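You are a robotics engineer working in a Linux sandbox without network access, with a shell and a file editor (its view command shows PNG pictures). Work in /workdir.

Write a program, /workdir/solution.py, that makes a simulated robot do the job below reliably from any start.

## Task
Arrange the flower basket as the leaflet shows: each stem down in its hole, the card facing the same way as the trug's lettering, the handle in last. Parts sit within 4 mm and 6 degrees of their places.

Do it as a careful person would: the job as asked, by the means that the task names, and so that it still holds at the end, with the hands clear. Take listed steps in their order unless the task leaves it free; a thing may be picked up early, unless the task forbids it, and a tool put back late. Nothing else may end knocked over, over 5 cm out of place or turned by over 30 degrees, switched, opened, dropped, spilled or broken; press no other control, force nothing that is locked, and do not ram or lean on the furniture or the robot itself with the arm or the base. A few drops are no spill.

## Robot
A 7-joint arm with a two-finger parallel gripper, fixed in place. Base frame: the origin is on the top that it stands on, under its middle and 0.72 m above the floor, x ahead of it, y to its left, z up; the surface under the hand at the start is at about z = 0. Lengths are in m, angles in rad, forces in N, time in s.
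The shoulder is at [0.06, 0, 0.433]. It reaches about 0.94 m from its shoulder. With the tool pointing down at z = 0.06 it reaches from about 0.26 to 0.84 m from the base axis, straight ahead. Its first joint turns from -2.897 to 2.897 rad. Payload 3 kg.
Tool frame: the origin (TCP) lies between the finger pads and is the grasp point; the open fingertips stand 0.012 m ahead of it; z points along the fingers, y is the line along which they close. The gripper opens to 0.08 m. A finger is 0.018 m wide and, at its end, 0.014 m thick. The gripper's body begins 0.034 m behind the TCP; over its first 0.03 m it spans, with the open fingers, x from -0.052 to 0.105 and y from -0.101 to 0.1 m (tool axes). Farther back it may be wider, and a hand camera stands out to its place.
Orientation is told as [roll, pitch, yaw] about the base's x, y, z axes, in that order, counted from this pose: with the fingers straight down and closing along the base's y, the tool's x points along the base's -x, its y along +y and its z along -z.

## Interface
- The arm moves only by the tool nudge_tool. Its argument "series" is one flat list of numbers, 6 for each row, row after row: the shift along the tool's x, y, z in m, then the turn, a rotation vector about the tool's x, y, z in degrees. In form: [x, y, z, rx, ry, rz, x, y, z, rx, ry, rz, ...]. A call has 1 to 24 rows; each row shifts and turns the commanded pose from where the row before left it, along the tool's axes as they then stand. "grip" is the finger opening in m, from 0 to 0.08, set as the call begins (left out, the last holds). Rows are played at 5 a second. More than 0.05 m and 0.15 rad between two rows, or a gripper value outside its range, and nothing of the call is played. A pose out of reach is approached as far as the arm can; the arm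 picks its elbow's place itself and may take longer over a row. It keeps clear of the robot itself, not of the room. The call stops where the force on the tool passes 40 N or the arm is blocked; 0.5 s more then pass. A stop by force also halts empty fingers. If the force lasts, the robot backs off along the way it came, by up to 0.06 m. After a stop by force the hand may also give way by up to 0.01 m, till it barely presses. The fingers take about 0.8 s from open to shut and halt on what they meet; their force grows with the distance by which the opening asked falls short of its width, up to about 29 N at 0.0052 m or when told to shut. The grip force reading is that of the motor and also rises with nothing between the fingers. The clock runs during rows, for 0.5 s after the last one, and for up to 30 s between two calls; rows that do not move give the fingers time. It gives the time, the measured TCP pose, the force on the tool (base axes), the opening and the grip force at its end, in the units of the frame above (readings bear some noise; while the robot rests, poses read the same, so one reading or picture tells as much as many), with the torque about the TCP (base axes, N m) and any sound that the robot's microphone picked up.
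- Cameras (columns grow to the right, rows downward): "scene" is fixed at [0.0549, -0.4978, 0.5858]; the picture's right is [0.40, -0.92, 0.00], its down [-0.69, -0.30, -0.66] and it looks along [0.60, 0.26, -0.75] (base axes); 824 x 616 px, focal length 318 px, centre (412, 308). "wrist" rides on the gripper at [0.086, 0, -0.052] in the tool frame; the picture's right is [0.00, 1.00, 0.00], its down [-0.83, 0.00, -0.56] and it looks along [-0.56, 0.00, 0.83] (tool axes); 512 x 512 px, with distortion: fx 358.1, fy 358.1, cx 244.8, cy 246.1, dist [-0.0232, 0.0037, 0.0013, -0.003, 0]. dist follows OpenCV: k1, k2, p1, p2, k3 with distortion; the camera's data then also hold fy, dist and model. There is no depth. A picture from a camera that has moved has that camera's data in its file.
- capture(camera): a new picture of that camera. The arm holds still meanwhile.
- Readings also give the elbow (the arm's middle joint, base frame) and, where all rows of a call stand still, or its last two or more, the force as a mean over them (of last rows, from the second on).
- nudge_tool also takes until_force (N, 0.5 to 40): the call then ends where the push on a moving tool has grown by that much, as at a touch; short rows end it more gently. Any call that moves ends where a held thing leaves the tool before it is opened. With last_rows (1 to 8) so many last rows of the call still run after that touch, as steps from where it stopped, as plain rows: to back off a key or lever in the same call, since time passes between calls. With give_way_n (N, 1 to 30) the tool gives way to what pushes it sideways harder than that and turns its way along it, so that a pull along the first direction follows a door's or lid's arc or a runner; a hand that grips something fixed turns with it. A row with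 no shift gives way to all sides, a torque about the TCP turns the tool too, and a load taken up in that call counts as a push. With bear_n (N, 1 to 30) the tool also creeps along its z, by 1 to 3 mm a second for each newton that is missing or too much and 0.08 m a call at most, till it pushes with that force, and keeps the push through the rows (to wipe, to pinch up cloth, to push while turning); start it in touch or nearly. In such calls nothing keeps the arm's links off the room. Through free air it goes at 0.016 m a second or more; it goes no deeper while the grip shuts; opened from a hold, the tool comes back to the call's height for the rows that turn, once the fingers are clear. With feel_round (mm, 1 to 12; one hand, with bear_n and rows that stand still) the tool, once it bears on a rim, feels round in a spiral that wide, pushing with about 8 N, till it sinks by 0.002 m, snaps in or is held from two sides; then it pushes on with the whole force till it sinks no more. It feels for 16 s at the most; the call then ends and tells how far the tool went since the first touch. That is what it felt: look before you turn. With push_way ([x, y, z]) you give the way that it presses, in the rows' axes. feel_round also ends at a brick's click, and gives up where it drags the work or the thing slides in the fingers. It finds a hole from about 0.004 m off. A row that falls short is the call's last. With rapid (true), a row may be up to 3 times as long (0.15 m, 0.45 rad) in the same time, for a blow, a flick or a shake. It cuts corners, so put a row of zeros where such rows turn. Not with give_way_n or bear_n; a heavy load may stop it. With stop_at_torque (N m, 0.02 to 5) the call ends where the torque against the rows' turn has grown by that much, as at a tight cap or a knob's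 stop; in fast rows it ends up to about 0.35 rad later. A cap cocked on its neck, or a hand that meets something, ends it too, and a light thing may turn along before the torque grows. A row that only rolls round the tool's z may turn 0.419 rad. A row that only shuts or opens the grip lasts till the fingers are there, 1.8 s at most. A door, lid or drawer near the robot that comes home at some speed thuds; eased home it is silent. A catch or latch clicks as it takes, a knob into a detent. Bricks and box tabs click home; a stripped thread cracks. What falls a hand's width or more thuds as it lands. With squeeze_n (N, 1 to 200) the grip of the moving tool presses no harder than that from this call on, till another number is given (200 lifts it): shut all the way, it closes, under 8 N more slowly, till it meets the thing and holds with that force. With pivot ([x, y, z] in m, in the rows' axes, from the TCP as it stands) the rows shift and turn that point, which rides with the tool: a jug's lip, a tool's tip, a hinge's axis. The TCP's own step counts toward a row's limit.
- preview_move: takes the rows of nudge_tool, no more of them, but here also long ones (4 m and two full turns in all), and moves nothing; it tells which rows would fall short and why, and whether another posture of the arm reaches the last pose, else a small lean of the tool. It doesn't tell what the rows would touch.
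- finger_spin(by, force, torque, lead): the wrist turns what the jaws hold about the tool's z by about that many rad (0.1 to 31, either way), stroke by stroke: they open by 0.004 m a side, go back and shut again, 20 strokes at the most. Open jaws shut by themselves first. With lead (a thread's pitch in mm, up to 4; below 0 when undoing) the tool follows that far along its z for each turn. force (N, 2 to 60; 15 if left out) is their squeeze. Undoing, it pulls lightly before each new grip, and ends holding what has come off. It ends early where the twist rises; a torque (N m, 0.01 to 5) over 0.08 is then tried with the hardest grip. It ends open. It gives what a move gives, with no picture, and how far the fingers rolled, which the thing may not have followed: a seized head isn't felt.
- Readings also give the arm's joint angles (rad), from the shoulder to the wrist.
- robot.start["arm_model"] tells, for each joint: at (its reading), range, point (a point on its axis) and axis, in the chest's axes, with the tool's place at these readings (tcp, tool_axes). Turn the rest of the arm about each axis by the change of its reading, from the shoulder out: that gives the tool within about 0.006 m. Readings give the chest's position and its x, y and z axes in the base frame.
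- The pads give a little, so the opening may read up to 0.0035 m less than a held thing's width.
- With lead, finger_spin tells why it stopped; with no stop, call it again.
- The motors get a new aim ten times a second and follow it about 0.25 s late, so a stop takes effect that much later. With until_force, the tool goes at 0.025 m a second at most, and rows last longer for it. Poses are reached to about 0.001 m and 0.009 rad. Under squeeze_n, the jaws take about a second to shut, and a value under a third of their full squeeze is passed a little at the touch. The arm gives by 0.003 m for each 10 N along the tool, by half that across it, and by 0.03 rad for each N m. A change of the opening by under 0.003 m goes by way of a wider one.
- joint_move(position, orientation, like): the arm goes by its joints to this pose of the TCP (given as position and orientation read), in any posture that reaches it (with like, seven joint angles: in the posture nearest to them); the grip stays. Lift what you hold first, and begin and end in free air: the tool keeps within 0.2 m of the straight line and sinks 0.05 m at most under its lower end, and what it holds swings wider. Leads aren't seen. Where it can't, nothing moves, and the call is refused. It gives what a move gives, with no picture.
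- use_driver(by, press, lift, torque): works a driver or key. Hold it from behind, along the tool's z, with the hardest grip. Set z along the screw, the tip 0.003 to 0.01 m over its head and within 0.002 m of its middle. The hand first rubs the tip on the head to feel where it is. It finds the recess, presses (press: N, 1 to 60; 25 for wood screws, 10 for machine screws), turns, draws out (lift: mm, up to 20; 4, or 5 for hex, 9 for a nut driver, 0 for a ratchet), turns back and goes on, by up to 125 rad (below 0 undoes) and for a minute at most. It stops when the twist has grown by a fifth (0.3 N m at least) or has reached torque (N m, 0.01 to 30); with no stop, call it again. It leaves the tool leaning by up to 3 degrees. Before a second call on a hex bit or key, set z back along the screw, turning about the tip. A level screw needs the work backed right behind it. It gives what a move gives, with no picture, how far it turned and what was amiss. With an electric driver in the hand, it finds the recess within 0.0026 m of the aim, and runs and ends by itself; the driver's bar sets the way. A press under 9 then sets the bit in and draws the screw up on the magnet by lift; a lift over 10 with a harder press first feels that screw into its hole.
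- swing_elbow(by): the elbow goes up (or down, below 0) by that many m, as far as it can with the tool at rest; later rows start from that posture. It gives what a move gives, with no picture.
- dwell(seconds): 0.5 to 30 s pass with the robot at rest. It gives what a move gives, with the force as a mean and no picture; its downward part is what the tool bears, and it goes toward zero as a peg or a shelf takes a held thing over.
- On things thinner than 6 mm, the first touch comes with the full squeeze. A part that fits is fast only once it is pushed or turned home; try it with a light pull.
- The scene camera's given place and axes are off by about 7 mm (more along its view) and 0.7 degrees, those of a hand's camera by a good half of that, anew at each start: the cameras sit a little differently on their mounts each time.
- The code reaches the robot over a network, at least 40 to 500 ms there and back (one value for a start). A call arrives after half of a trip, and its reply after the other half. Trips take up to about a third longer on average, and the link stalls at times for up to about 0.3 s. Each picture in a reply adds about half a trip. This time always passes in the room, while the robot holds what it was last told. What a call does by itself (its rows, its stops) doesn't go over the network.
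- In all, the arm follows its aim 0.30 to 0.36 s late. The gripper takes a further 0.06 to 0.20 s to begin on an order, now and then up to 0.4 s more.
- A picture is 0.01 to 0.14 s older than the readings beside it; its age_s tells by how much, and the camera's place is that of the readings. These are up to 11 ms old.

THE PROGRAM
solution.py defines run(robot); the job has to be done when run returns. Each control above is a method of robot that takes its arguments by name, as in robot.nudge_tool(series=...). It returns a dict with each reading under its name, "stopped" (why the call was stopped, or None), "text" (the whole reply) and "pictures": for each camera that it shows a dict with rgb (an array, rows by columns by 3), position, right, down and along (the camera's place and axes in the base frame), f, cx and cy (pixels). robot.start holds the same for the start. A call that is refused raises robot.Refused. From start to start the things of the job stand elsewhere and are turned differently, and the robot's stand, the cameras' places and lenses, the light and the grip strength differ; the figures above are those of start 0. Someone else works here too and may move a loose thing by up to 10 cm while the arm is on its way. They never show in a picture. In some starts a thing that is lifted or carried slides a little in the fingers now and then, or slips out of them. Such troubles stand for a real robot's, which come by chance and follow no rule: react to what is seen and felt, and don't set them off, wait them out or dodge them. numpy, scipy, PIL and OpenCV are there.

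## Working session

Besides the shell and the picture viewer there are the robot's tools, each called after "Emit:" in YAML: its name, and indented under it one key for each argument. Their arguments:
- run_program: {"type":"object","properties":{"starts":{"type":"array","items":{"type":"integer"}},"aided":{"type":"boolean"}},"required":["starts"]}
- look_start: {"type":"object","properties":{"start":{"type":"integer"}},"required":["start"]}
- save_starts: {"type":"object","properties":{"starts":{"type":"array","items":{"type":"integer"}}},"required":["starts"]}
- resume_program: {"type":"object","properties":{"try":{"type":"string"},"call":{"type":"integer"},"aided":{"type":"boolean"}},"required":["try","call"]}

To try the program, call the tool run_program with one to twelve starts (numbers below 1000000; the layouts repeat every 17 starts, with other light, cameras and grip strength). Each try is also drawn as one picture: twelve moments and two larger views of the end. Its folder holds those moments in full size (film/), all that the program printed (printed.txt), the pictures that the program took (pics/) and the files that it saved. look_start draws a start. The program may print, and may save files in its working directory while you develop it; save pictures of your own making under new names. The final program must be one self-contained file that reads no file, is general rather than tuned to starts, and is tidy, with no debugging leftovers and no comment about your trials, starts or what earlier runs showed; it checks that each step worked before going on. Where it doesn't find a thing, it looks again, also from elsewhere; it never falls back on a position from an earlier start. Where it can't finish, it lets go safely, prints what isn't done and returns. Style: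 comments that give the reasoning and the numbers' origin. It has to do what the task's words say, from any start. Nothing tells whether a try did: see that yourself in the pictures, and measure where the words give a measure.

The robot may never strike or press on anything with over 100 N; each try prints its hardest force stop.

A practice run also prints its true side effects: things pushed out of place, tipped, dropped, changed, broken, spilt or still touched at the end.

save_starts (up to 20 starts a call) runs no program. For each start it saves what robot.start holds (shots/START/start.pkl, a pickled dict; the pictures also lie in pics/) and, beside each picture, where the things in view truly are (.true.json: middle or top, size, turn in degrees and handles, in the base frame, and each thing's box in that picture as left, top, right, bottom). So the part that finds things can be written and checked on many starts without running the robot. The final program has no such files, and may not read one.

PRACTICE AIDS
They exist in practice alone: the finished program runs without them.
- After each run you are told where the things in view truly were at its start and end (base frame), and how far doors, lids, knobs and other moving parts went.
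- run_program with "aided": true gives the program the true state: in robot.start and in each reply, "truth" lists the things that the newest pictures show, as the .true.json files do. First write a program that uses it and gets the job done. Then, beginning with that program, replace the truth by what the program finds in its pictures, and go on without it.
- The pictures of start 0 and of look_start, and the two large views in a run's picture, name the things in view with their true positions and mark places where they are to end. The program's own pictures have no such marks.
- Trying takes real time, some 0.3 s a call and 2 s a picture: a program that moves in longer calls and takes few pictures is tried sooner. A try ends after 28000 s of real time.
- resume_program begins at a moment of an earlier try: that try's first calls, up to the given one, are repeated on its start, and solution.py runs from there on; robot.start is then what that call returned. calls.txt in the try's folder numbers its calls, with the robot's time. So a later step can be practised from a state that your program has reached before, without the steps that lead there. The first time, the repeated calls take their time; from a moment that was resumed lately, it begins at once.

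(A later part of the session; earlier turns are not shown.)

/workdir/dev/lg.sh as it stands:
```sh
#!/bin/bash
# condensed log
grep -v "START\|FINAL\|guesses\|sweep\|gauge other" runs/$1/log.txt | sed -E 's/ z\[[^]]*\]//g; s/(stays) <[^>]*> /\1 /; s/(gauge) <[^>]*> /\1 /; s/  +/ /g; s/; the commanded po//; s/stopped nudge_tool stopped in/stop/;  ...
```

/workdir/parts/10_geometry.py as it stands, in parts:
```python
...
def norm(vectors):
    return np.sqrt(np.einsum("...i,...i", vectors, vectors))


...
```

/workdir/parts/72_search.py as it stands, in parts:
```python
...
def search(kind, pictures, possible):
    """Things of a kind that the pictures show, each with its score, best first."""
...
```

```bash
cd /workdir; grep -h -c "gripped" runs/01[234]*/log.txt | paste -sd+ | bc; grep "slipped\|held thing left" runs/01[234]*/log.txt | cut -c1-140 | sed 's/runs\///; s/log.txt//'; echo; grep " gauge <" runs/01[234]*/log.txt | python3 -c "
import sys,re,numpy as np
for l in sys.stdin:
    m=re.search(r'runs/(\S+)/log.txt:\[(\d+).*?gauge <([a-z ]+) \[.*?err\[([^\]]*)\] dtilt(\S+?)[ >].*?(err\[([^\]]*)\] dtilt(\S+?)[ >]|FALSE).*> \[([^\]]*)\] \[([^\]]*)\] (\S+)',l)
    if not m: print('??',l[:200]); continue
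    e=np.array(m.group(4).split(),float)
    if np.linalg.norm(e)>4.5 or abs(float(m.group(5)))>3.5: print(m.group(1),m.group(2),m.group(3),e,m.group(5),'->',m.group(7),m.group(8),'|',m.group(9),m.group(10))
"
```

```text
013_start2/:[11|34|19]   stopped nudge_tool stopped in row 7: the held thing left the tool; the commanded pose is now the measur
013_start2/:[11|34|19] MISHAP the brick slipped out
013_start2/:[28|76|31]   stopped joint_move the held thing left the tool; the commanded pose is now the measured one [0.1, -1.0,
013_start2/:[28|76|31] MISHAP the brick slipped out
013_start7/:[101|232|57] MISHAP the pink rose slipped out
013_start7/:[117|265|67] MISHAP the pink rose slipped out
013_start9/:[115|296|79]   stopped nudge_tool stopped in row 1: the held thing left the tool; the commanded pose is now the meas
013_start9/:[133|351|98] MISHAP the red rose slipped out
014_start21/:[286|694|134]   stopped nudge_tool stopped in row 1: the held thing left the tool; the commanded pose is now the me
014_start21/:[307|743|143]   stopped nudge_tool stopped in row 1: the held thing left the tool; the commanded pose is now the me
014_start21/:[343|830|159]   stopped nudge_tool stopped in row 1: the held thing left the tool; the commanded pose is now the me
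014_start21/:[410|994|188]   stopped nudge_tool stopped in row 1: the held thing left the tool; the commanded pose is now the me
014_start24/:[355|787|175]   stopped nudge_tool stopped in row 1: the held thing left the tool; the commanded pose is now the me
014_start24/:[385|850|189]   stopped nudge_tool stopped in row 1: the held thing left the tool; the commanded pose is now the me
014_start35/:[176|426|127]   stopped nudge_tool stopped in row 10: the held thing left the tool; the commanded pose is now the m
014_start35/:[176|426|127] MISHAP the card slipped out

?? runs/012_start0/log.txt:[12|32|15] gauge <brick [ 0.176 -0.699  0.136] z[0.02 0.   1.  ] err[-0.4 -0.4  0.3] dtilt1 dyaw0.5> 1.27 1 1 [-0.  -0.4  0.1] [ 1.5  0.5 -0.1] 0.0538

?? runs/012_start0/log.txt:[16|41|18] gauge <brick [ 0.203 -0.426  0.111] z[-0.    0.01  1.  ] err[ 0.5 -1.1 -0.6] dtilt-1 dyaw-0.3> 1.14 0.873 1 [-0.  -0.1 -0.1] [0.4 0.1 0. ] 0.0538

?? runs/012_start0/log.txt:[46|93|24] gauge <card [ 0.245 -0.703  0.135] z[-0.11 -0.02  0.99] err[ 4.4  0.7 -1. ] dtilt4 dyaw-0.8> 1.07 0.786 1 [-0.7 -0.1  2.3] [ 0.9 -6.1 -0. ] 0.0398

?? runs/012_start0/log.txt:[49|100|26] gauge <card [ 0.217 -0.441  0.166] z[ 0.01 -0.    1.  ] err[-0.2  4.1 -2.4] dtilt-4 dyaw0.1> 1.13 0.845 1 [-0.1  0.1 -0. ] [-0.8 -0.2 -0.5] 0.0398

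?? runs/012_start4/log.txt:[14|44|25] gauge <brick [ 0.663 -0.427  0.135] z[-0.   -0.01  1.  ] err[0.3 0.  0.8] dtilt0 dyaw0.2> 1.2 1 1 [-0.  -0.  -0.5] [ 0.  -0.1 -0.5] 0.0534

?? runs/012_start4/log.txt:[18|53|27] gauge <brick [ 0.553 -0.089  0.174] z[0.01 0.01 1.  ] err[ 0.4 -1.   0.7] dtilt1 dyaw-0.1> 1.12 0.923 1 [-0.  -0.2  0. ] [ 1. -0.  0.] 0.0534

?? runs/012_start4/log.txt:[47|110|33] gauge <card [ 0.712 -0.383  0.135] z[-0.   -0.02  1.  ] err[ 0.  -0.   1.2] dtilt-1 dyaw-0.1> 0.904 0.618 1 [-0.8  0.1 -0.7] [-0.8 -0.5 -0.7] 0.0397

?? runs/012_start4/log.txt:[51|119|35] gauge <card [ 0.594 -0.149  0.167] z[-0.  0.  1.] err[0.7 0.5 0.3] dtilt-1 dyaw-0.6> 1 0.706 1 [-0.1 -0.2  0.1] [ 0.2 -0.1  0.2] 0.0397

?? runs/013_start0/log.txt:[10|21|8] gauge <brick [ 0.176 -0.7    0.135] z[-0. -0.  1.] err[ 0.  -0.8 -0.1] dtilt0 dyaw0.3> <brick [ 0.175 -0.7    0.135] z[0.02 0.   1.  ] err[-0.9 -1.  -0.1] dtilt1 dyaw
?? runs/013_start0/log.txt:[14|30|11] gauge <brick [ 0.202 -0.425  0.112] z[0. 0. 1.] err[ 0.6 -1.3  0.3] dtilt-1 dyaw0.5> <brick [ 0.202 -0.425  0.112] z[0. 0. 1.] err[ 0.6 -1.5 -0. ] dtilt-1 dyaw0.4> 1
?? runs/013_start0/log.txt:[40|79|18] gauge <pink rose [ 0.153 -0.255  0.121] z[-0.73  0.63  0.24] err[ 0.7 -0.8 -0.3] dtilt-1> <pink rose [ 0.152 -0.255  0.121] z[-0.73  0.64  0.24] err[ 0.5 -1.  -0.3] 
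?? runs/013_start0/log.txt:[44|93|21] gauge <pink rose [ 0.2   -0.447  0.17 ] z[-0.  0.  1.] err[-0.4 -0.3 -0.3] dtilt-1> <pink rose [ 0.199 -0.447  0.17 ] z[-0.  0.  1.] err[-0.5 -0.3 -0.1] dtilt-1> 0.5
?? runs/013_start0/log.txt:[70|140|27] gauge <daisy [ 0.416 -0.269  0.123] z[-0.41 -0.89  0.19] err[1.1 6.4 7.2] dtilt7> <daisy [ 0.417 -0.269  0.125] z[-0.42 -0.89  0.18] err[2.3 6.1 8.6] dtilt8> 0.487 
?? runs/013_start0/log.txt:[73|150|32] gauge <daisy [ 0.046 -0.584  0.063] z[-0.49 -0.85  0.19] err[2.2 5.7 9.5] dtilt8> <daisy [ 0.046 -0.584  0.063] z[-0.49 -0.85  0.19] err[2.3 5.6 9.4] dtilt8> 0.184 
?? runs/013_start0/log.txt:[89|183|40] gauge <daisy [ 0.046 -0.589  0.052] z[-0.51 -0.84  0.19] err[-0.8 -2.4  0.5] dtilt-0> <daisy [ 0.047 -0.59   0.052] z[-0.52 -0.83  0.2 ] err[-0.1 -2.9  0.2] dtilt-0
?? runs/013_start0/log.txt:[91|191|42] gauge <daisy [ 0.18  -0.397  0.181] z[ 0. -0.  1.] err[-0.7 -0.1  3.1] dtilt-1> <daisy [ 0.18  -0.397  0.181] z[0. 0. 1.] err[-0.5 -0.3  3. ] dtilt-1> 0.417 0.371 0
?? runs/013_start0/log.txt:[105|217|51] gauge <daisy [ 0.18  -0.398  0.182] z[-0. -0.  1.] err[-0.4 -0.4  2.6] dtilt-1> <daisy [ 0.18  -0.398  0.182] z[-0. -0.  1.] err[-0.4 -0.2  2.7] dtilt-1> 0.41 0.36
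?? runs/013_start1/log.txt:[11|26|9] gauge <brick [ 0.585 -0.187  0.136] z[-0. -0.  1.] err[0.5 0.2 0.3] dtilt0 dyaw-179.9> <brick [ 0.585 -0.187  0.136] z[0.01 0.   1.  ] err[0.  0.1 0.2] dtilt0 dyaw179
?? runs/013_start1/log.txt:[13|34|12] gauge <brick [0.413 0.053 0.13 ] z[ 0. -0.  1.] err[-0.3  0.5 -0.1] dtilt0 dyaw179.9> <brick [0.413 0.053 0.13 ] z[ 0. -0.  1.] err[-0.3  0.5  0. ] dtilt0 dyaw179.9>
?? runs/013_start1/log.txt:[39|108|34] gauge <lavender [0.263 0.272 0.183] z[-0.   -0.01  1.  ] err[-0.6  0.5 -0.6] dtilt-0> <lavender [0.263 0.272 0.183] z[ 0.   -0.01  1.  ] err[-1.1  0.5 -0.6] dtilt-0
?? runs/013_start10/log.txt:[10|21|7] gauge <brick [0.744 0.271 0.137] z[-0.  0.  1.] err[ 0.3 -0.3  0.4] dtilt0 dyaw0.5> <brick [0.744 0.271 0.136] z[-0.   -0.01  1.  ] err[ 0.3  0.3 -0.6] dtilt1 dyaw0.
?? runs/013_start10/log.txt:[12|25|8] gauge <brick [0.552 0.219 0.129] z[0.01 0.   1.  ] err[-0.1 -0.4 -0.1] dtilt0 dyaw-0.2> <brick [0.552 0.219 0.129] z[0.01 0.   1.  ] err[-0.4 -0.3 -0.1] dtilt1 dyaw-
?? runs/013_start10/log.txt:[33|88|35] gauge <lavender [0.196 0.381 0.183] z[ 0.01 -0.    1.  ] err[-0.5 -0.2  0.2] dtilt-0> <lavender [0.195 0.381 0.183] z[ 0.01 -0.01  1.  ] err[-0.5  0.4  0.2] dtilt-0
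?? runs/013_start10/log.txt:[35|92|36] gauge <lavender [0.501 0.186 0.206] z[-0. -0.  1.] err[ 0.5 -0.1  0.4] dtilt-1> <lavender [0.502 0.186 0.206] z[-0.   -0.01  1.  ] err[0.7 0.5 0.3] dtilt-0> 0.522 0
?? runs/013_start10/log.txt:[57|136|44] gauge <daisy [0.266 0.183 0.122] z[0.86 0.47 0.19] err[ 0.9  0.3 -0.2] dtilt0> <daisy [0.266 0.183 0.122] z[0.86 0.48 0.19] err[ 1.2 -0.3 -0.2] dtilt0> 0.48 0.354 
?? runs/013_start10/log.txt:[61|147|46] gauge <daisy [0.559 0.271 0.214] z[-0. -0.  1.] err[-1.   0.1  1.1] dtilt-1> <daisy [0.559 0.271 0.214] z[-0.01  0.    1.  ] err[-0.7 -0.1  1. ] dtilt-1> 0.492 0.3
?? runs/013_start10/log.txt:[186|419|99] gauge <daisy [0.028 0.273 0.125] z[-0.99 -0.07  0.11] err[5.5 4.1 8.3] dtilt9> <daisy [0.028 0.273 0.125] z[-0.99 -0.07  0.11] err[5.5 4.1 8.3] dtilt9> 0.0501 0.0
?? runs/013_start10/log.txt:[191|434|105] gauge <daisy [0.618 0.021 0.064] z[0.98 0.   0.19] err[-6.3 -3.   8.5] dtilt9> <daisy [0.618 0.021 0.065] z[0.98 0.   0.19] err[-6.3 -3.   8.5] dtilt9> 0.0947 0.
?? runs/013_start11/log.txt:[11|30|9] gauge <brick [ 0.212 -0.279  0.136] z[ 0. -0.  1.] err[-1.1 -0.1 -0. ] dtilt0 dyaw-179.2> <brick [ 0.212 -0.279  0.135] z[-0.01  0.    1.  ] err[-0.7 -0.3 -0.6] dtil
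?? runs/013_start11/log.txt:[14|39|12] gauge <brick [0.465 0.018 0.159] z[-0. -0.  1.] err[ 0.1 -0.2 -0.6] dtilt0 dyaw-179.5> <brick [0.465 0.018 0.159] z[-0.  0.  1.] err[ 0.2 -0.5 -0.7] dtilt0 dyaw-179
?? runs/013_start11/log.txt:[40|99|19] gauge <handle [ 0.35  -0.342  0.212] z[ 0. -0.  1.] err[0.  1.6 0.7] dtilt0 dyaw-0.2> <handle [ 0.351 -0.342  0.212] z[-0.01 -0.    1.  ] err[1. 2. 1.] dtilt0 dyaw-
?? runs/013_start11/log.txt:[44|109|21] gauge <handle [ 0.43  -0.015  0.215] z[0. 0. 1.] err[-0.5 -1.1  1.2] dtilt0 dyaw0.2> <handle [ 0.43  -0.013  0.215] z[ 0.01 -0.02  1.  ] err[-0.7  0.7  1. ] dtilt1
?? runs/013_start11/log.txt:[70|174|29] gauge <red rose [0.333 0.081 0.055] z[-0.85 -0.52 -0.  ] err[0.2 0.1 0.2] dtilt0> <red rose [0.334 0.081 0.055] z[-0.85 -0.52 -0.  ] err[ 0.8 -0.   0.1] dtilt0> 0.
?? runs/013_start11/log.txt:[76|194|34] gauge <red rose [ 0.368 -0.027  0.148] z[0. 0. 1.] err[ 1.   0.4 -1.1] dtilt0> <red rose [ 0.369 -0.026  0.148] z[-0. -0.  1.] err[ 1.5  0.8 -0.9] dtilt0> 0.571 0.
?? runs/013_start11/log.txt:[121|304|51] gauge <sunflower [ 0.571 -0.061  0.114] z[0.56 0.8  0.19] err[-1.  -6.8  7.6] dtilt7> <sunflower [ 0.572 -0.062  0.114] z[0.55 0.81 0.19] err[-0.1 -7.5  7.7] dtil
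?? runs/013_start11/log.txt:[124|320|57] gauge <sunflower [0.384 0.306 0.068] z[0.85 0.49 0.19] err[-4.9 -3.   8.3] dtilt7> <sunflower [0.384 0.306 0.068] z[0.85 0.49 0.2 ] err[-4.8 -3.2  8. ] dtilt7> 0.
?? runs/013_start11/log.txt:[158|408|75] gauge <sunflower [0.387 0.308 0.055] z[0.85 0.49 0.19] err[1.5 0.5 0.5] dtilt0> <sunflower [0.387 0.308 0.055] z[0.85 0.49 0.19] err[1.  1.2 0.5] dtilt0> 0.389 0.
?? runs/013_start11/log.txt:[161|418|77] gauge <sunflower [0.395 0.026 0.201] z[-0.  0.  1.] err[-0.3 -0.8  1.9] dtilt0> <sunflower [0.395 0.026 0.201] z[-0.01 -0.    1.  ] err[-0.1 -0.7  1.9] dtilt0> 0.
?? runs/013_start11/log.txt:[219|521|81] gauge <sunflower [0.394 0.028 0.201] z[-0. -0.  1.] err[ 4.2 -4.4  1.1] dtilt-5> <sunflower [0.394 0.027 0.201] z[-0. -0.  1.] err[ 4.1 -4.6  1.1] dtilt-5> 0.265 
?? runs/013_start11/log.txt:[276|623|85] gauge <sunflower [0.393 0.028 0.203] z[0. 0. 1.] err[ 5.  -5.7  0.7] dtilt-7> <sunflower [0.393 0.028 0.203] z[0. 0. 1.] err[ 4.9 -5.8  0.7] dtilt-7> 0.251 0.206 
?? runs/013_start11/log.txt:[379|864|144] gauge <sunflower [0.297 0.218 0.068] z[0.85 0.49 0.2 ] err[-2.7 -0.7 13.6] dtilt12> <sunflower [0.297 0.219 0.068] z[0.85 0.49 0.19] err[-2.8 -0.4 13.7] dtilt12>
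?? runs/013_start2/log.txt:[10|28|15] gauge <brick [ 0.235 -0.118  0.135] z[0. 0. 1.] err[-0.6  0.6 -0.3] dtilt0 dyaw-0.2> <brick [ 0.235 -0.118  0.135] z[ 0. -0.  1.] err[-0.9  0.6 -0.3] dtilt0 dyaw-0.1
?? runs/013_start2/log.txt:[26|67|27] gauge <brick [ 0.242 -0.121  0.076] z[-0. -0.  1.] err[-0.   1.1  0.3] dtilt0 dyaw0.4> <brick [ 0.242 -0.121  0.076] z[0. 0. 1.] err[-0.   1.   0.3] dtilt0 dyaw0.2> 
?? runs/013_start2/log.txt:[46|120|43] gauge <brick [ 0.247 -0.233  0.141] z[0. 0. 1.] err[-0.1 -0.6  0.1] dtilt0 dyaw179.6> <brick [ 0.247 -0.232  0.141] z[-0.    0.01  1.  ] err[-0.2 -0.4 -0. ] dtilt0 
?? runs/013_start2/log.txt:[47|120|44] gauge <brick [ 0.247 -0.232  0.141] z[-0.    0.01  1.  ] err[-0.2 -0.4 -0. ] dtilt0 dyaw-180.0> <brick [ 0.247 -0.232  0.141] z[-0.    0.01  1.  ] err[-0.  -0.4 -0.
?? runs/013_start2/log.txt:[75|188|57] gauge <daisy [0.194 0.162 0.122] z[0.15 0.97 0.19] err[ 6.6 -6.5  4.5] dtilt5> <daisy [0.194 0.161 0.122] z[0.15 0.97 0.19] err[ 6.7 -6.5  4.4] dtilt5> 0.059 0.049 
?? runs/013_start2/log.txt:[77|197|62] gauge <daisy [0.02  0.461 0.065] z[0.   0.98 0.19] err[ 4.3 -6.   8.5] dtilt9> <daisy [0.02  0.461 0.065] z[0.   0.98 0.19] err[ 4.4 -6.   8.5] dtilt9> 0.0793 0.058
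?? runs/013_start2/log.txt:[93|233|70] gauge <daisy [0.022 0.464 0.053] z[0.06 0.98 0.19] err[-0.5  1.9  1.5] dtilt0> <daisy [0.021 0.464 0.053] z[0.06 0.98 0.19] err[-0.7  1.8  1.6] dtilt0> 0.427 0.375 
?? runs/013_start2/log.txt:[96|243|72] gauge <daisy [0.394 0.233 0.185] z[-0.  0.  1.] err[ 1.3 -0.6  1.5] dtilt-1> <daisy [0.394 0.234 0.184] z[ 0.   -0.01  1.  ] err[ 1.2 -0.5  1.4] dtilt-1> 0.432 0.32
?? runs/013_start4/log.txt:[10|23|8] gauge <brick [ 0.664 -0.425  0.136] z[0. 0. 1.] err[ 0.1 -0.2 -0.3] dtilt0 dyaw0.4> <brick [ 0.664 -0.425  0.136] z[-0. -0.  1.] err[ 0.1 -0.1  0.1] dtilt0 dyaw0.3> 1
?? runs/013_start4/log.txt:[14|32|10] gauge <brick [ 0.553 -0.088  0.175] z[-0.  0.  1.] err[ 0.5 -0.4  0.2] dtilt0 dyaw0.2> <brick [ 0.553 -0.088  0.175] z[-0.  0.  1.] err[ 0.5 -0.4  0.1] dtilt0 dyaw0.
?? runs/013_start4/log.txt:[41|87|17] gauge <pink rose [0.251 0.01  0.116] z[-0.95  0.18  0.24] err[11.5 15.6 -1.6] dtilt-8> <pink rose [0.251 0.01  0.116] z[-0.95  0.18  0.24] err[11.5 15.6 -1.6] dtilt-
?? runs/013_start5/log.txt:[11|37|19] gauge <brick [0.28  0.044 0.218] z[ 0. -0.  1.] err[ 0.   1.  -0.3] dtilt0 dyaw0.2> <brick [0.28  0.044 0.218] z[ 0. -0.  1.] err[-0.2  1.  -0.2] dtilt0 dyaw0.2> 1.3
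?? runs/013_start6/log.txt:[9|18|6] gauge <brick [ 0.462 -0.111  0.138] z[0. 0. 1.] err[ 0.8  0.5 -0.6] dtilt0 dyaw0.1> <brick [ 0.462 -0.111  0.138] z[-0.  0.  1.] err[ 0.9  0.4 -0.5] dtilt0 dyaw0.0> 1.
?? runs/013_start6/log.txt:[11|21|8] gauge <brick [0.387 0.082 0.152] z[0. 0. 1.] err[ 0.8 -0.1 -0.2] dtilt-1 dyaw0.3> <brick [0.387 0.082 0.152] z[0. 0. 1.] err[ 0.9 -0.4  0.1] dtilt-1 dyaw0.3> 1.17 0.9
?? runs/013_start7/log.txt:[10|23|8] gauge <brick [ 0.242 -0.19   0.134] z[-0. -0.  1.] err[-0.8 -0.7 -0.4] dtilt0 dyaw-180.0> <brick [ 0.243 -0.19   0.133] z[-0.01  0.01  1.  ] err[ 0.1 -1.2 -0.6] dtilt
?? runs/013_start7/log.txt:[14|34|11] gauge <brick [0.275 0.149 0.154] z[ 0. -0.  1.] err[-0.8  0.7 -0.4] dtilt-1 dyaw-179.3> <brick [0.275 0.149 0.154] z[0.   0.01 1.  ] err[-0.8  0.5 -0.5] dtilt-1 dyaw
?? runs/013_start7/log.txt:[40|87|19] gauge <daisy [0.196 0.413 0.121] z[-0.79 -0.59  0.19] err[ 0.1 -0.2 -0.1] dtilt0> <daisy [0.196 0.413 0.121] z[-0.78 -0.59  0.19] err[ 0.3 -0.  -0.1] dtilt0> 0.559 0
?? runs/013_start7/log.txt:[43|94|21] gauge <daisy [0.384 0.191 0.188] z[-0. -0.  1.] err[-0.5 -0.1 -0.3] dtilt-1> <daisy [0.384 0.191 0.187] z[-0. -0.  1.] err[-0.5 -0.1 -0.6] dtilt-1> 0.7 0.5 0.55 [0.3
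?? runs/013_start7/log.txt:[69|150|29] gauge <pink rose [0.209 0.141 0.105] z[ 0.01 -1.    0.02] err[-18.7   8.   -3.3] dtilt3> <pink rose [0.209 0.141 0.105] z[ 0.01 -1.    0.02] err[-18.7   8.   -3.3] 
?? runs/013_start7/log.txt:[73|167|40] gauge <pink rose [0.053 0.31  0.062] z[0.48 0.84 0.24] err[ 12.7 -16.6  -3.6] dtilt2> <pink rose [0.053 0.31  0.062] z[0.48 0.84 0.24] err[ 12.8 -16.6  -3.6] dtilt2
?? runs/013_start9/log.txt:[12|36|14] gauge <brick [ 0.062 -0.292  0.144] z[-0.  0.  1.] err[-0.  -0.  -0.4] dtilt0 dyaw-0.5> <brick [ 0.062 -0.292  0.144] z[-0.    0.01  1.  ] err[ 0.1  0.1 -0.4] dtilt0
?? runs/013_start9/log.txt:[18|56|23] gauge <brick [0.374 0.12  0.2  ] z[ 0. -0.  1.] err[ 0.5  0.2 -1. ] dtilt0 dyaw0.1> <brick [0.374 0.12  0.2  ] z[ 0. -0.  1.] err[ 0.2  0.1 -0.9] dtilt0 dyaw0.1> 1.1
?? runs/013_start9/log.txt:[39|104|29] gauge <red rose [0.331 0.238 0.054] z[ 0.03  1.   -0.  ] err[ 0.6  0.4 -0.8] dtilt0> <red rose [0.33  0.238 0.054] z[ 0.04  1.   -0.  ] err[ 0.   0.3 -0.7] dtilt0> 
?? runs/013_start9/log.txt:[43|116|32] gauge <red rose [0.31  0.113 0.189] z[0. 0. 1.] err[-1.4 -0.1  0.3] dtilt0> <red rose [0.31  0.113 0.189] z[0. 0. 1.] err[-1.5 -0.4 -0. ] dtilt0> 0.449 0.397 0.612 
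?? runs/013_start9/log.txt:[100|265|71] gauge <red rose [0.305 0.001 0.179] z[ 0.11 -0.24  0.96] err[-4.2  5.3 -1.7] dtilt12> <red rose [0.305 0.001 0.179] z[ 0.11 -0.24  0.96] err[-4.1  5.2 -1.7] dtilt1
?? runs/013_start9/log.txt:[102|268|72] gauge <red rose [ 0.342 -0.033  0.196] z[-0. -0.  1.] err[-4.6  3.  -3. ] dtilt-13> <red rose [ 0.342 -0.033  0.196] z[-0. -0.  1.] err[-4.6  3.  -3. ] dtilt-13> 0
?? runs/013_start9/log.txt:[153|397|109] gauge <brick [0.53  0.062 0.169] z[ 0.22 -0.2   0.95] err[-0.3 -0.2  0.2] dtilt-1 dyaw0.1> <brick [0.53  0.062 0.169] z[ 0.22 -0.21  0.95] err[-0.4  0.3 -0.4] dti
?? runs/013_start9/log.txt:[155|407|114] gauge <brick [ 0.375 -0.068  0.152] z[ 0. -0.  1.] err[0.7 0.6 0.1] dtilt-1 dyaw0.3> <brick [ 0.375 -0.069  0.152] z[0. 0. 1.] err[0.9 0.4 0.1] dtilt-1 dyaw0.4> 1
?? runs/014_start17/log.txt:[164|381|90] gauge <pink rose [ 0.166 -0.443  0.15 ] z[-0. -0.  1.] err[-0.   0.1  3.5] dtilt-2> <pink rose [ 0.166 -0.443  0.146] z[-0.  0.  1.] err[ 0.2 -0.1 -0.1] dtilt-2> 
?? runs/014_start17/log.txt:[210|488|104] gauge <pink rose [ 0.299 -0.419  0.164] z[-0.  0.  1.] err[ 0.6 -0.1  0.6] dtilt-1> <pink rose [ 0.299 -0.419  0.164] z[-0.   -0.01  1.  ] err[0.7 0.5 0.6] dtilt
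?? runs/014_start17/log.txt:[248|572|114] gauge <red rose [ 0.045 -0.448  0.189] z[-0.  0.  1.] err[ 1.4  1.1 -0.1] dtilt-3> <red rose [ 0.045 -0.448  0.188] z[-0. -0.  1.] err[ 1.4  1.  -0.9] dtilt-3> [
?? runs/014_start17/log.txt:[296|690|133] gauge <red rose [ 0.324 -0.397  0.147] z[-0. -0.  1.] err[ 2.  -0.3  2.4] dtilt-2> <red rose [ 0.324 -0.397  0.146] z[-0.  0.  1.] err[ 2.  -0.2  0.8] dtilt-2> [
?? runs/014_start17/log.txt:[326|758|140] gauge <daisy [ 0.115 -0.329  0.207] z[ 0. -0.  1.] err[ 0.5 -0.4  0.8] dtilt0> <daisy [ 0.115 -0.329  0.206] z[ 0. -0.  1.] err[ 0.5 -0.4  0.4] dtilt0> [ 0.4 -0.
?? runs/014_start17/log.txt:[373|873|159] gauge <daisy [ 0.196 -0.322  0.207] z[0. 0. 1.] err[ 0.3 -1.4  1.8] dtilt-1> <daisy [ 0.196 -0.323  0.205] z[0.01 0.01 1.  ] err[ 0.3 -1.6  0.2] dtilt-1> [ 0.9 -
?? runs/014_start17/log.txt:[400|937|167] gauge <sunflower [ 0.237 -0.337  0.201] z[-0.  0.  1.] err[-0.3  0.5  0.8] dtilt0> <sunflower [ 0.237 -0.337  0.201] z[-0.  0.  1.] err[-0.3  0.5  0.8] dtilt0> [
?? runs/014_start17/log.txt:[426|1016|197] gauge <lavender [ 0.134 -0.39   0.185] z[-0.  0.  1.] err[0.3 0.7 0.5] dtilt0> <lavender [ 0.134 -0.39   0.185] z[0. 0. 1.] err[0.1 0.6 0.1] dtilt0> [0.1 0.1 0.
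?? runs/014_start17/log.txt:[451|1080|215] gauge <lavender [ 0.318 -0.365  0.184] z[0. 0. 1.] err[-1.8  0.1  0.5] dtilt-1> <lavender [ 0.318 -0.365  0.184] z[ 0.01 -0.    1.  ] err[-2.   0.4  0.5] dtilt-
014_start17 532 handle [  2.6 -18.4  -3. ] -12 ->   2.  -17.5  -2.1 -11 |  0.1  0.3 -0.9 -0.6  0.3 -0.1
?? runs/014_start21/log.txt:[227|555|114] gauge <pink rose [ 0.442 -0.066  0.238] z[-0. -0.  1.] err[-0.3  0.2  1.9] dtilt-2> <pink rose [ 0.442 -0.066  0.237] z[0. 0. 1.] err[-0.5  0.1  1.1] dtilt-2> [0
?? runs/014_start21/log.txt:[247|603|122] gauge <pink rose [ 0.399 -0.067  0.19 ] z[-0. -0.  1.] err[-0.6  0.2  1.1] dtilt-2> <pink rose [ 0.399 -0.067  0.189] z[-0.  0.  1.] err[-0.6  0.3  0.3] dtilt-2>
?? runs/014_start21/log.txt:[452|1105|207] gauge <pink rose [ 0.563 -0.204  0.236] z[-0.  0.  1.] err[-0.3 -0.2 -0.5] dtilt-2> <pink rose [ 0.563 -0.204  0.235] z[-0.01 -0.    1.  ] err[-0.1 -0.  -0.9] d
?? runs/014_start21/log.txt:[492|1205|225] gauge <red rose [ 0.563 -0.034  0.173] z[ 0. -0.  1.] err[-0.5 -0.   0.1] dtilt0> <red rose [ 0.563 -0.034  0.172] z[ 0. -0.  1.] err[-0.7 -0.1 -0.7] dtilt0> [-
?? runs/014_start21/log.txt:[550|1339|242] gauge <red rose [ 0.584 -0.279  0.195] z[ 0. -0.  1.] err[-0.   0.2  0.2] dtilt-1> <red rose [ 0.584 -0.279  0.195] z[0. 0. 1.] err[-0.   0.2 -0.2] dtilt-1> [ 0
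?? runs/014_start21/log.txt:[578|1418|252] gauge <daisy [ 0.459 -0.131  0.207] z[ 0. -0.  1.] err[0.2 0.7 0.4] dtilt-1> <daisy [ 0.458 -0.132  0.208] z[0.02 0.02 1.  ] err[-0.8 -0.2  0.8] dtilt1> [-0.3  
?? runs/014_start21/log.txt:[623|1534|271] gauge <daisy [ 0.706 -0.112  0.209] z[ 0. -0.  1.] err[ 3.1 -2.9  2.9] dtilt-3> <daisy [ 0.705 -0.111  0.207] z[ 0.02 -0.02  1.  ] err[ 1.9 -2.   0.9] dtilt-1> 
?? runs/014_start21/log.txt:[656|1610|280] gauge <sunflower [ 0.566 -0.196  0.224] z[-0.  0.  1.] err[-0.5  0.4  1.6] dtilt0> <sunflower [ 0.565 -0.196  0.222] z[0. 0. 1.] err[-0.6  0.2  0.4] dtilt0> [ 1
?? runs/014_start21/log.txt:[682|1687|305] gauge <lavender [ 0.634 -0.018  0.225] z[0. 0. 1.] err[-0.2 -0.8  0.3] dtilt0> <lavender [ 0.634 -0.018  0.225] z[-0.01  0.01  1.  ] err[ 0.1 -0.8  0.3] dtilt1>
?? runs/014_start21/log.txt:[705|1751|321] gauge <lavender [ 0.683 -0.144  0.204] z[-0.  0.  1.] err[-0.8  0.9 -0. ] dtilt-1> <lavender [ 0.683 -0.145  0.204] z[-0.    0.01  1.  ] err[-0.8  0.5 -0.4] dti
?? runs/014_start23/log.txt:[147|329|96] gauge <pink rose [0.326 0.085 0.203] z[-0.  0.  1.] err[ 0.2  1.1 -0.2] dtilt0> <pink rose [0.326 0.085 0.203] z[-0.01  0.    1.  ] err[ 0.3  1.1 -0.2] dtilt0> [-
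?? runs/014_start24/log.txt:[210|472|122] gauge <pink rose [0.318 0.025 0.189] z[-0.  0.  1.] err[ 0.5 -0.4  0.1] dtilt0> <pink rose [0.317 0.025 0.189] z[0. 0. 1.] err[ 0.2 -0.5 -0.3] dtilt0> [0.3 0.1 0
?? runs/014_start24/log.txt:[271|609|147] gauge <pink rose [0.469 0.239 0.238] z[ 0. -0.  1.] err[ 0.6 -0.1 -0.1] dtilt-2> <pink rose [0.468 0.239 0.237] z[ 0.01 -0.01  1.  ] err[ 0.4 -0.  -0.9] dtilt-1>
?? runs/014_start24/log.txt:[294|656|154] gauge <red rose [0.162 0.523 0.055] z[ 0.65 -0.76  0.  ] err[-0.5  0.5 -0.4] dtilt-0> <red rose [0.163 0.524 0.055] z[ 0.64 -0.77  0.  ] err[-0.4  0.6 -0.4] dtil
?? runs/014_start28/log.txt:[195|440|101] gauge <pink rose [0.474 0.051 0.148] z[ 0. -0.  1.] err[-0.  -0.5  0.1] dtilt0> <pink rose [0.474 0.05  0.148] z[-0.  0.  1.] err[ 0.  -0.6 -0.3] dtilt0> [0.3 0.
?? runs/014_start28/log.txt:[241|542|114] gauge <pink rose [ 0.394 -0.057  0.164] z[ 0. -0.  1.] err[ 0.4 -0.5  0.6] dtilt0> <pink rose [ 0.395 -0.057  0.163] z[-0.01 -0.    1.  ] err[ 0.7 -0.5  0.2] dti
?? runs/014_start28/log.txt:[269|600|121] gauge <red rose [0.45  0.078 0.149] z[ 0. -0.  1.] err[ 0.2  0.5 -0.4] dtilt0> <red rose [0.45  0.079 0.149] z[ 0. -0.  1.] err[ 0.2  0.5 -0.4] dtilt0> [-0.  0. 
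?? runs/014_start28/log.txt:[308|693|134] gauge <red rose [ 0.33  -0.065  0.149] z[0. 0. 1.] err[0.3 0.2 0. ] dtilt0> <red rose [ 0.33  -0.065  0.15 ] z[0. 0. 1.] err[0.4 0.1 0.8] dtilt0> [-0.8 -0.2 -0.2
?? runs/014_start28/log.txt:[319|716|139] gauge <red rose [ 0.342 -0.04   0.148] z[-0.    0.01  1.  ] err[ 0.1 -0.9  1.3] dtilt0> <red rose [ 0.342 -0.039  0.148] z[ 0. -0.  1.] err[-0.3 -0.5  1.3] dtilt
?? runs/014_start28/log.txt:[360|812|157] gauge <daisy [0.472 0.049 0.215] z[ 0. -0.  1.] err[0.6 1.  2.8] dtilt-1> <daisy [0.472 0.048 0.212] z[-0.01  0.02  1.  ] err[ 1.  -0.2  0.4] dtilt0> [1.7 0.2 1.
?? runs/014_start28/log.txt:[404|913|174] gauge <daisy [ 0.367 -0.108  0.185] z[-0. -0.  1.] err[ 0.2 -0.6  2.8] dtilt0> <daisy [ 0.368 -0.108  0.183] z[-0.01  0.    1.  ] err[ 0.6 -0.7  0.8] dtilt1> [ 1
?? runs/014_start28/log.txt:[1058|2396|441] gauge <sunflower [0.395 0.023 0.202] z[-0. -0.  1.] err[ 0.  -0.7  2.6] dtilt0> <sunflower [0.395 0.023 0.2  ] z[-0. -0.  1.] err[-0.  -0.8  0.6] dtilt0> [1.4 
?? runs/014_start28/log.txt:[1076|2432|449] gauge <sunflower [0.397 0.024 0.203] z[-0.  0.  1.] err[-22.3  11.5  -5.2] dtilt-24> <sunflower [0.397 0.023 0.203] z[-0.  0.  1.] err[-22.4  11.3  -4.8] dtilt
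?? runs/014_start28/log.txt:[1588|3577|656] gauge <sunflower [0.396 0.025 0.2  ] z[-0. -0.  1.] err[ 0.7 -0.5  1.5] dtilt-1> <sunflower [0.396 0.026 0.2  ] z[-0.   -0.01  1.  ] err[ 0.8 -0.2  0.7] dtilt-
?? runs/014_start28/log.txt:[1604|3606|662] gauge <sunflower [0.396 0.025 0.199] z[-0. -0.  1.] err[ 0.2 -0.9  0.7] dtilt-1> <sunflower [0.396 0.025 0.199] z[-0.  0.  1.] err[ 0.3 -0.8  0.7] dtilt-1> [-0
?? runs/014_start28/log.txt:[1630|3675|688] gauge <lavender [ 0.549 -0.019  0.2  ] z[0. 0. 1.] err[-0.4  0.2  0.5] dtilt0> <lavender [ 0.549 -0.019  0.199] z[-0.  0.  1.] err[-0.1 -0.1 -0.7] dtilt0> [ 0.bash: bc: command not found
```

```bash
cd /workdir; dev/lg.sh 014_start28 170 | grep -v "POSTURE\|present\|settle\|stays\|sweep" | awk -F'[[|]' '$2>=1040' | sed -E 's/<([a-z ]+) \[[^]]*\]/<\1/' | head -64
```

```text
[1041|2354|432] stop row 4: touchs [0.2, 0.8, 0.7]
[1048|2367|440] PLAN sunflower in hole 3 of the back row 0.941 <sunflower err[-0.7 -0. 1. ] dtilt-0> 45/w54/z136/o70
[1053|2383|440] reached <sunflower err[0.1 0.1 1. ] dtilt-0> [ 0.1 -0.6 -0.6] [0.4 0.3 0.2]
[1054|2385|440] gripped 0.0246 0.054
[1058|2396|441] stem end -0.0006 20.9 0.341
[1058|2396|441] stem end 0.121 -2.35 0.881
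[1058|2396|441] gauge <sunflower err[-0. -0.8 0.6] dtilt0> [1.4 0. 1.4] [-0.1 -0. 0.1] 0.0246
[1076|2432|449] stem end -0.0006 23.1 0.333
[1076|2432|449] stem end 0.121 0.648 0.941
[1076|2432|449] gauge <sunflower err[-22.4 11.3 -4.8] dtilt-24> [-0.3 0.3 -0.3] [ 0. 0. -0.] 0.0246
[1084|2443|450] above <sunflower err[-32.8 -0.1 -9.8] dtilt-32>
[1086|2450|450] felt <sunflower err[-33.4 -0.3 -9.9] dtilt-32> [0.4 0. ] depth 26.8 of 0.028 [ 0.2 0.2 -0.3]
[1091|2458|452] MISHAP the sunflower is not in its place
[1156|2600|473] REFUSED joint_move it found no way there; nothing moved {'position': array([0.124, 0.014, 0.7 ]), 'orientation': array([ 0.249, 0.322, -2.523]), 'like': a
[1168|2632|479] REFUSED joint_move it found no way there; nothing moved {'position': array([0.011, 0.089, 0.721]), 'orientation': array([0.098, 0.066, 2.11 ]), 'like': ar
[1240|2790|516] MISHAP no card was found
[1389|3118|572] MISHAP no card was found
[1542|3459|631] MISHAP no card was found
[1558|3500|639] PLAN sunflower in hole 3 of the back row inf None None
[1558|3500|643] LAY ANEW <sunflower err[ 0.1 -0.1 -0.7] dtilt-0> rim/w13/z136/o30R 3.06
[1564|3516|644] reached <sunflower err[ 0. -0. -0.6] dtilt-0> [ 0.3 -0.6 0.3] [-0.2 -0.1 -0.1]
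[1565|3518|644] gripped 0.0094 0.013
[1571|3536|647] stop row 5: touchs [0.0, 0.0, 0.2]
[1578|3549|654] PLAN sunflower in hole 3 of the back row 0.975 <sunflower err[ 0.4 -0.1 0.1] dtilt-0> 45/w54/z136/o70
[1583|3564|655] reached <sunflower err[0.4 0.5 0.1] dtilt-0> [-0. 0.3 0.3] [0. 0.3 0.6]
[1584|3566|655] gripped 0.0247 0.054
[1588|3577|656] stem end -0.0006 21.1 0.34
[1588|3577|656] stem end 0.121 -0.85 0.702
[1588|3577|656] gauge <sunflower err[ 0.8 -0.2 0.7] dtilt-1> [ 0.6 -0.1 0.6] [ 0.1 -0. -0.2] 0.0243
[1604|3606|662] stem end -0.0006 22.4 0.332
[1604|3606|662] stem end 0.121 -0.104 0.681
[1604|3606|662] gauge <sunflower err[ 0.3 -0.8 0.7] dtilt-1> [-0. -0.2 0. ] [-0.1 -0. 0. ] 0.0243
[1612|3617|664] above <sunflower err[ 0.2 -0.3 0.7] dtilt-1>
[1614|3624|664] felt <sunflower err[0.6 0.1 0.3] dtilt-1> [0.8 0.4] depth 26.6 of 0.028 [-0.4 0.7 0.1]
[1619|3632|686] PLAN lavender in hole 1 of the back row 0.045 <lavender err[-0.1 -0.6 -0.5] dtilt-1> 0/w14/z118/o30
[1624|3664|686] reached <lavender err[-0. -0.3 -0.5] dtilt-1> [-2.2 -0.1 -1. ] [ 0.8 0.8 -0.2]
[1625|3665|686] gripped 0.0085 0.014
[1630|3675|688] stem end -0.0006 -2.9 0.986
[1630|3675|688] stem end 0.0876 -1.85 0.94
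[1630|3675|688] gauge <lavender err[-0.1 -0.1 -0.7] dtilt0> [ 0. -0.2 1.2] [0.1 0.2 0. ] 0.0085
[1633|3681|689] stop row 7: touchs [0.0, -0.4, 1.2]
[1633|3681|689] felt <lavender err[ 0.9 -0.1 -0.4] dtilt-1> [-0.6 1.5] depth -2.84 of 0.028 [ 0. -0.4 1.2]
[1635|3683|689] stop row 3: touchs [-0.6, 0.6, 1.1]
[1635|3683|689] felt <lavender err[ 0.1 -0.5 -0.5] dtilt-1> [0.1 0.7] depth -2.74 of 0.028 [-0.6 0.6 1.1]
[1637|3685|689] stop row 3: touchs [-0.9, 0.7, 0.4]
[1637|3685|689] felt <lavender err[ 0.9 -0.4 -0.4] dtilt-1> [1. 0.7] depth -2.84 of 0.028 [-0.9 0.7 0.4]
[1639|3688|689] stop row 3: touchs [-0.1, 0.8, 0.0]
[1639|3688|689] felt <lavender err[ 0.2 -0.1 -0.5] dtilt-1> [-0.4 0.8] depth -2.74 of 0.028 [-0.1 0.8 0. ]
[1641|3690|689] stop row 3: touchs [-0.6, 0.4, 1.1]
[1641|3690|689] felt <lavender err[ 0.6 0.4 -0.5] dtilt-1> [-0.5 1.5] depth -2.76 of 0.028 [-0.6 0.4 1.1]
[1643|3692|689] stop row 3: touchs [0.4, 0.2, 1.3]
[1643|3692|689] felt <lavender err[ 0.9 1.1 -0.7] dtilt-1> [-2.3 0.1] depth -2.55 of 0.028 [0.4 0.2 1.3]
[1675|3746|700] REFUSED joint_move it found no way there; nothing moved {'position': array([0.816, 0.089, 0.409]), 'orientation': array([ 0.761, -0.097, -2.316]), 'like':
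[1678|3756|701] REFUSED joint_move it found no way there; nothing moved {'position': array([ 0.7 , -0.05 , 0.393]), 'orientation': array([ 0.066, -0.199, -0.6 ]), 'like':
[1828|4090|777] REFUSED joint_move it found no way there; nothing moved {'position': array([-0.288, 0.214, 0.336]), 'orientation': array([ 0.161, 0.392, -2.665]), 'like':
[1829|4095|1079] MISHAP the arm found no way
[1829|4095|1085] MISHAP the arm found no way
[1829|4095|1085] Traceback (most recent call last):
[1832|4128|1095] SOUND ['heard: thud, thud']
[1834|4132|1096] cpu 1.1e+03
```

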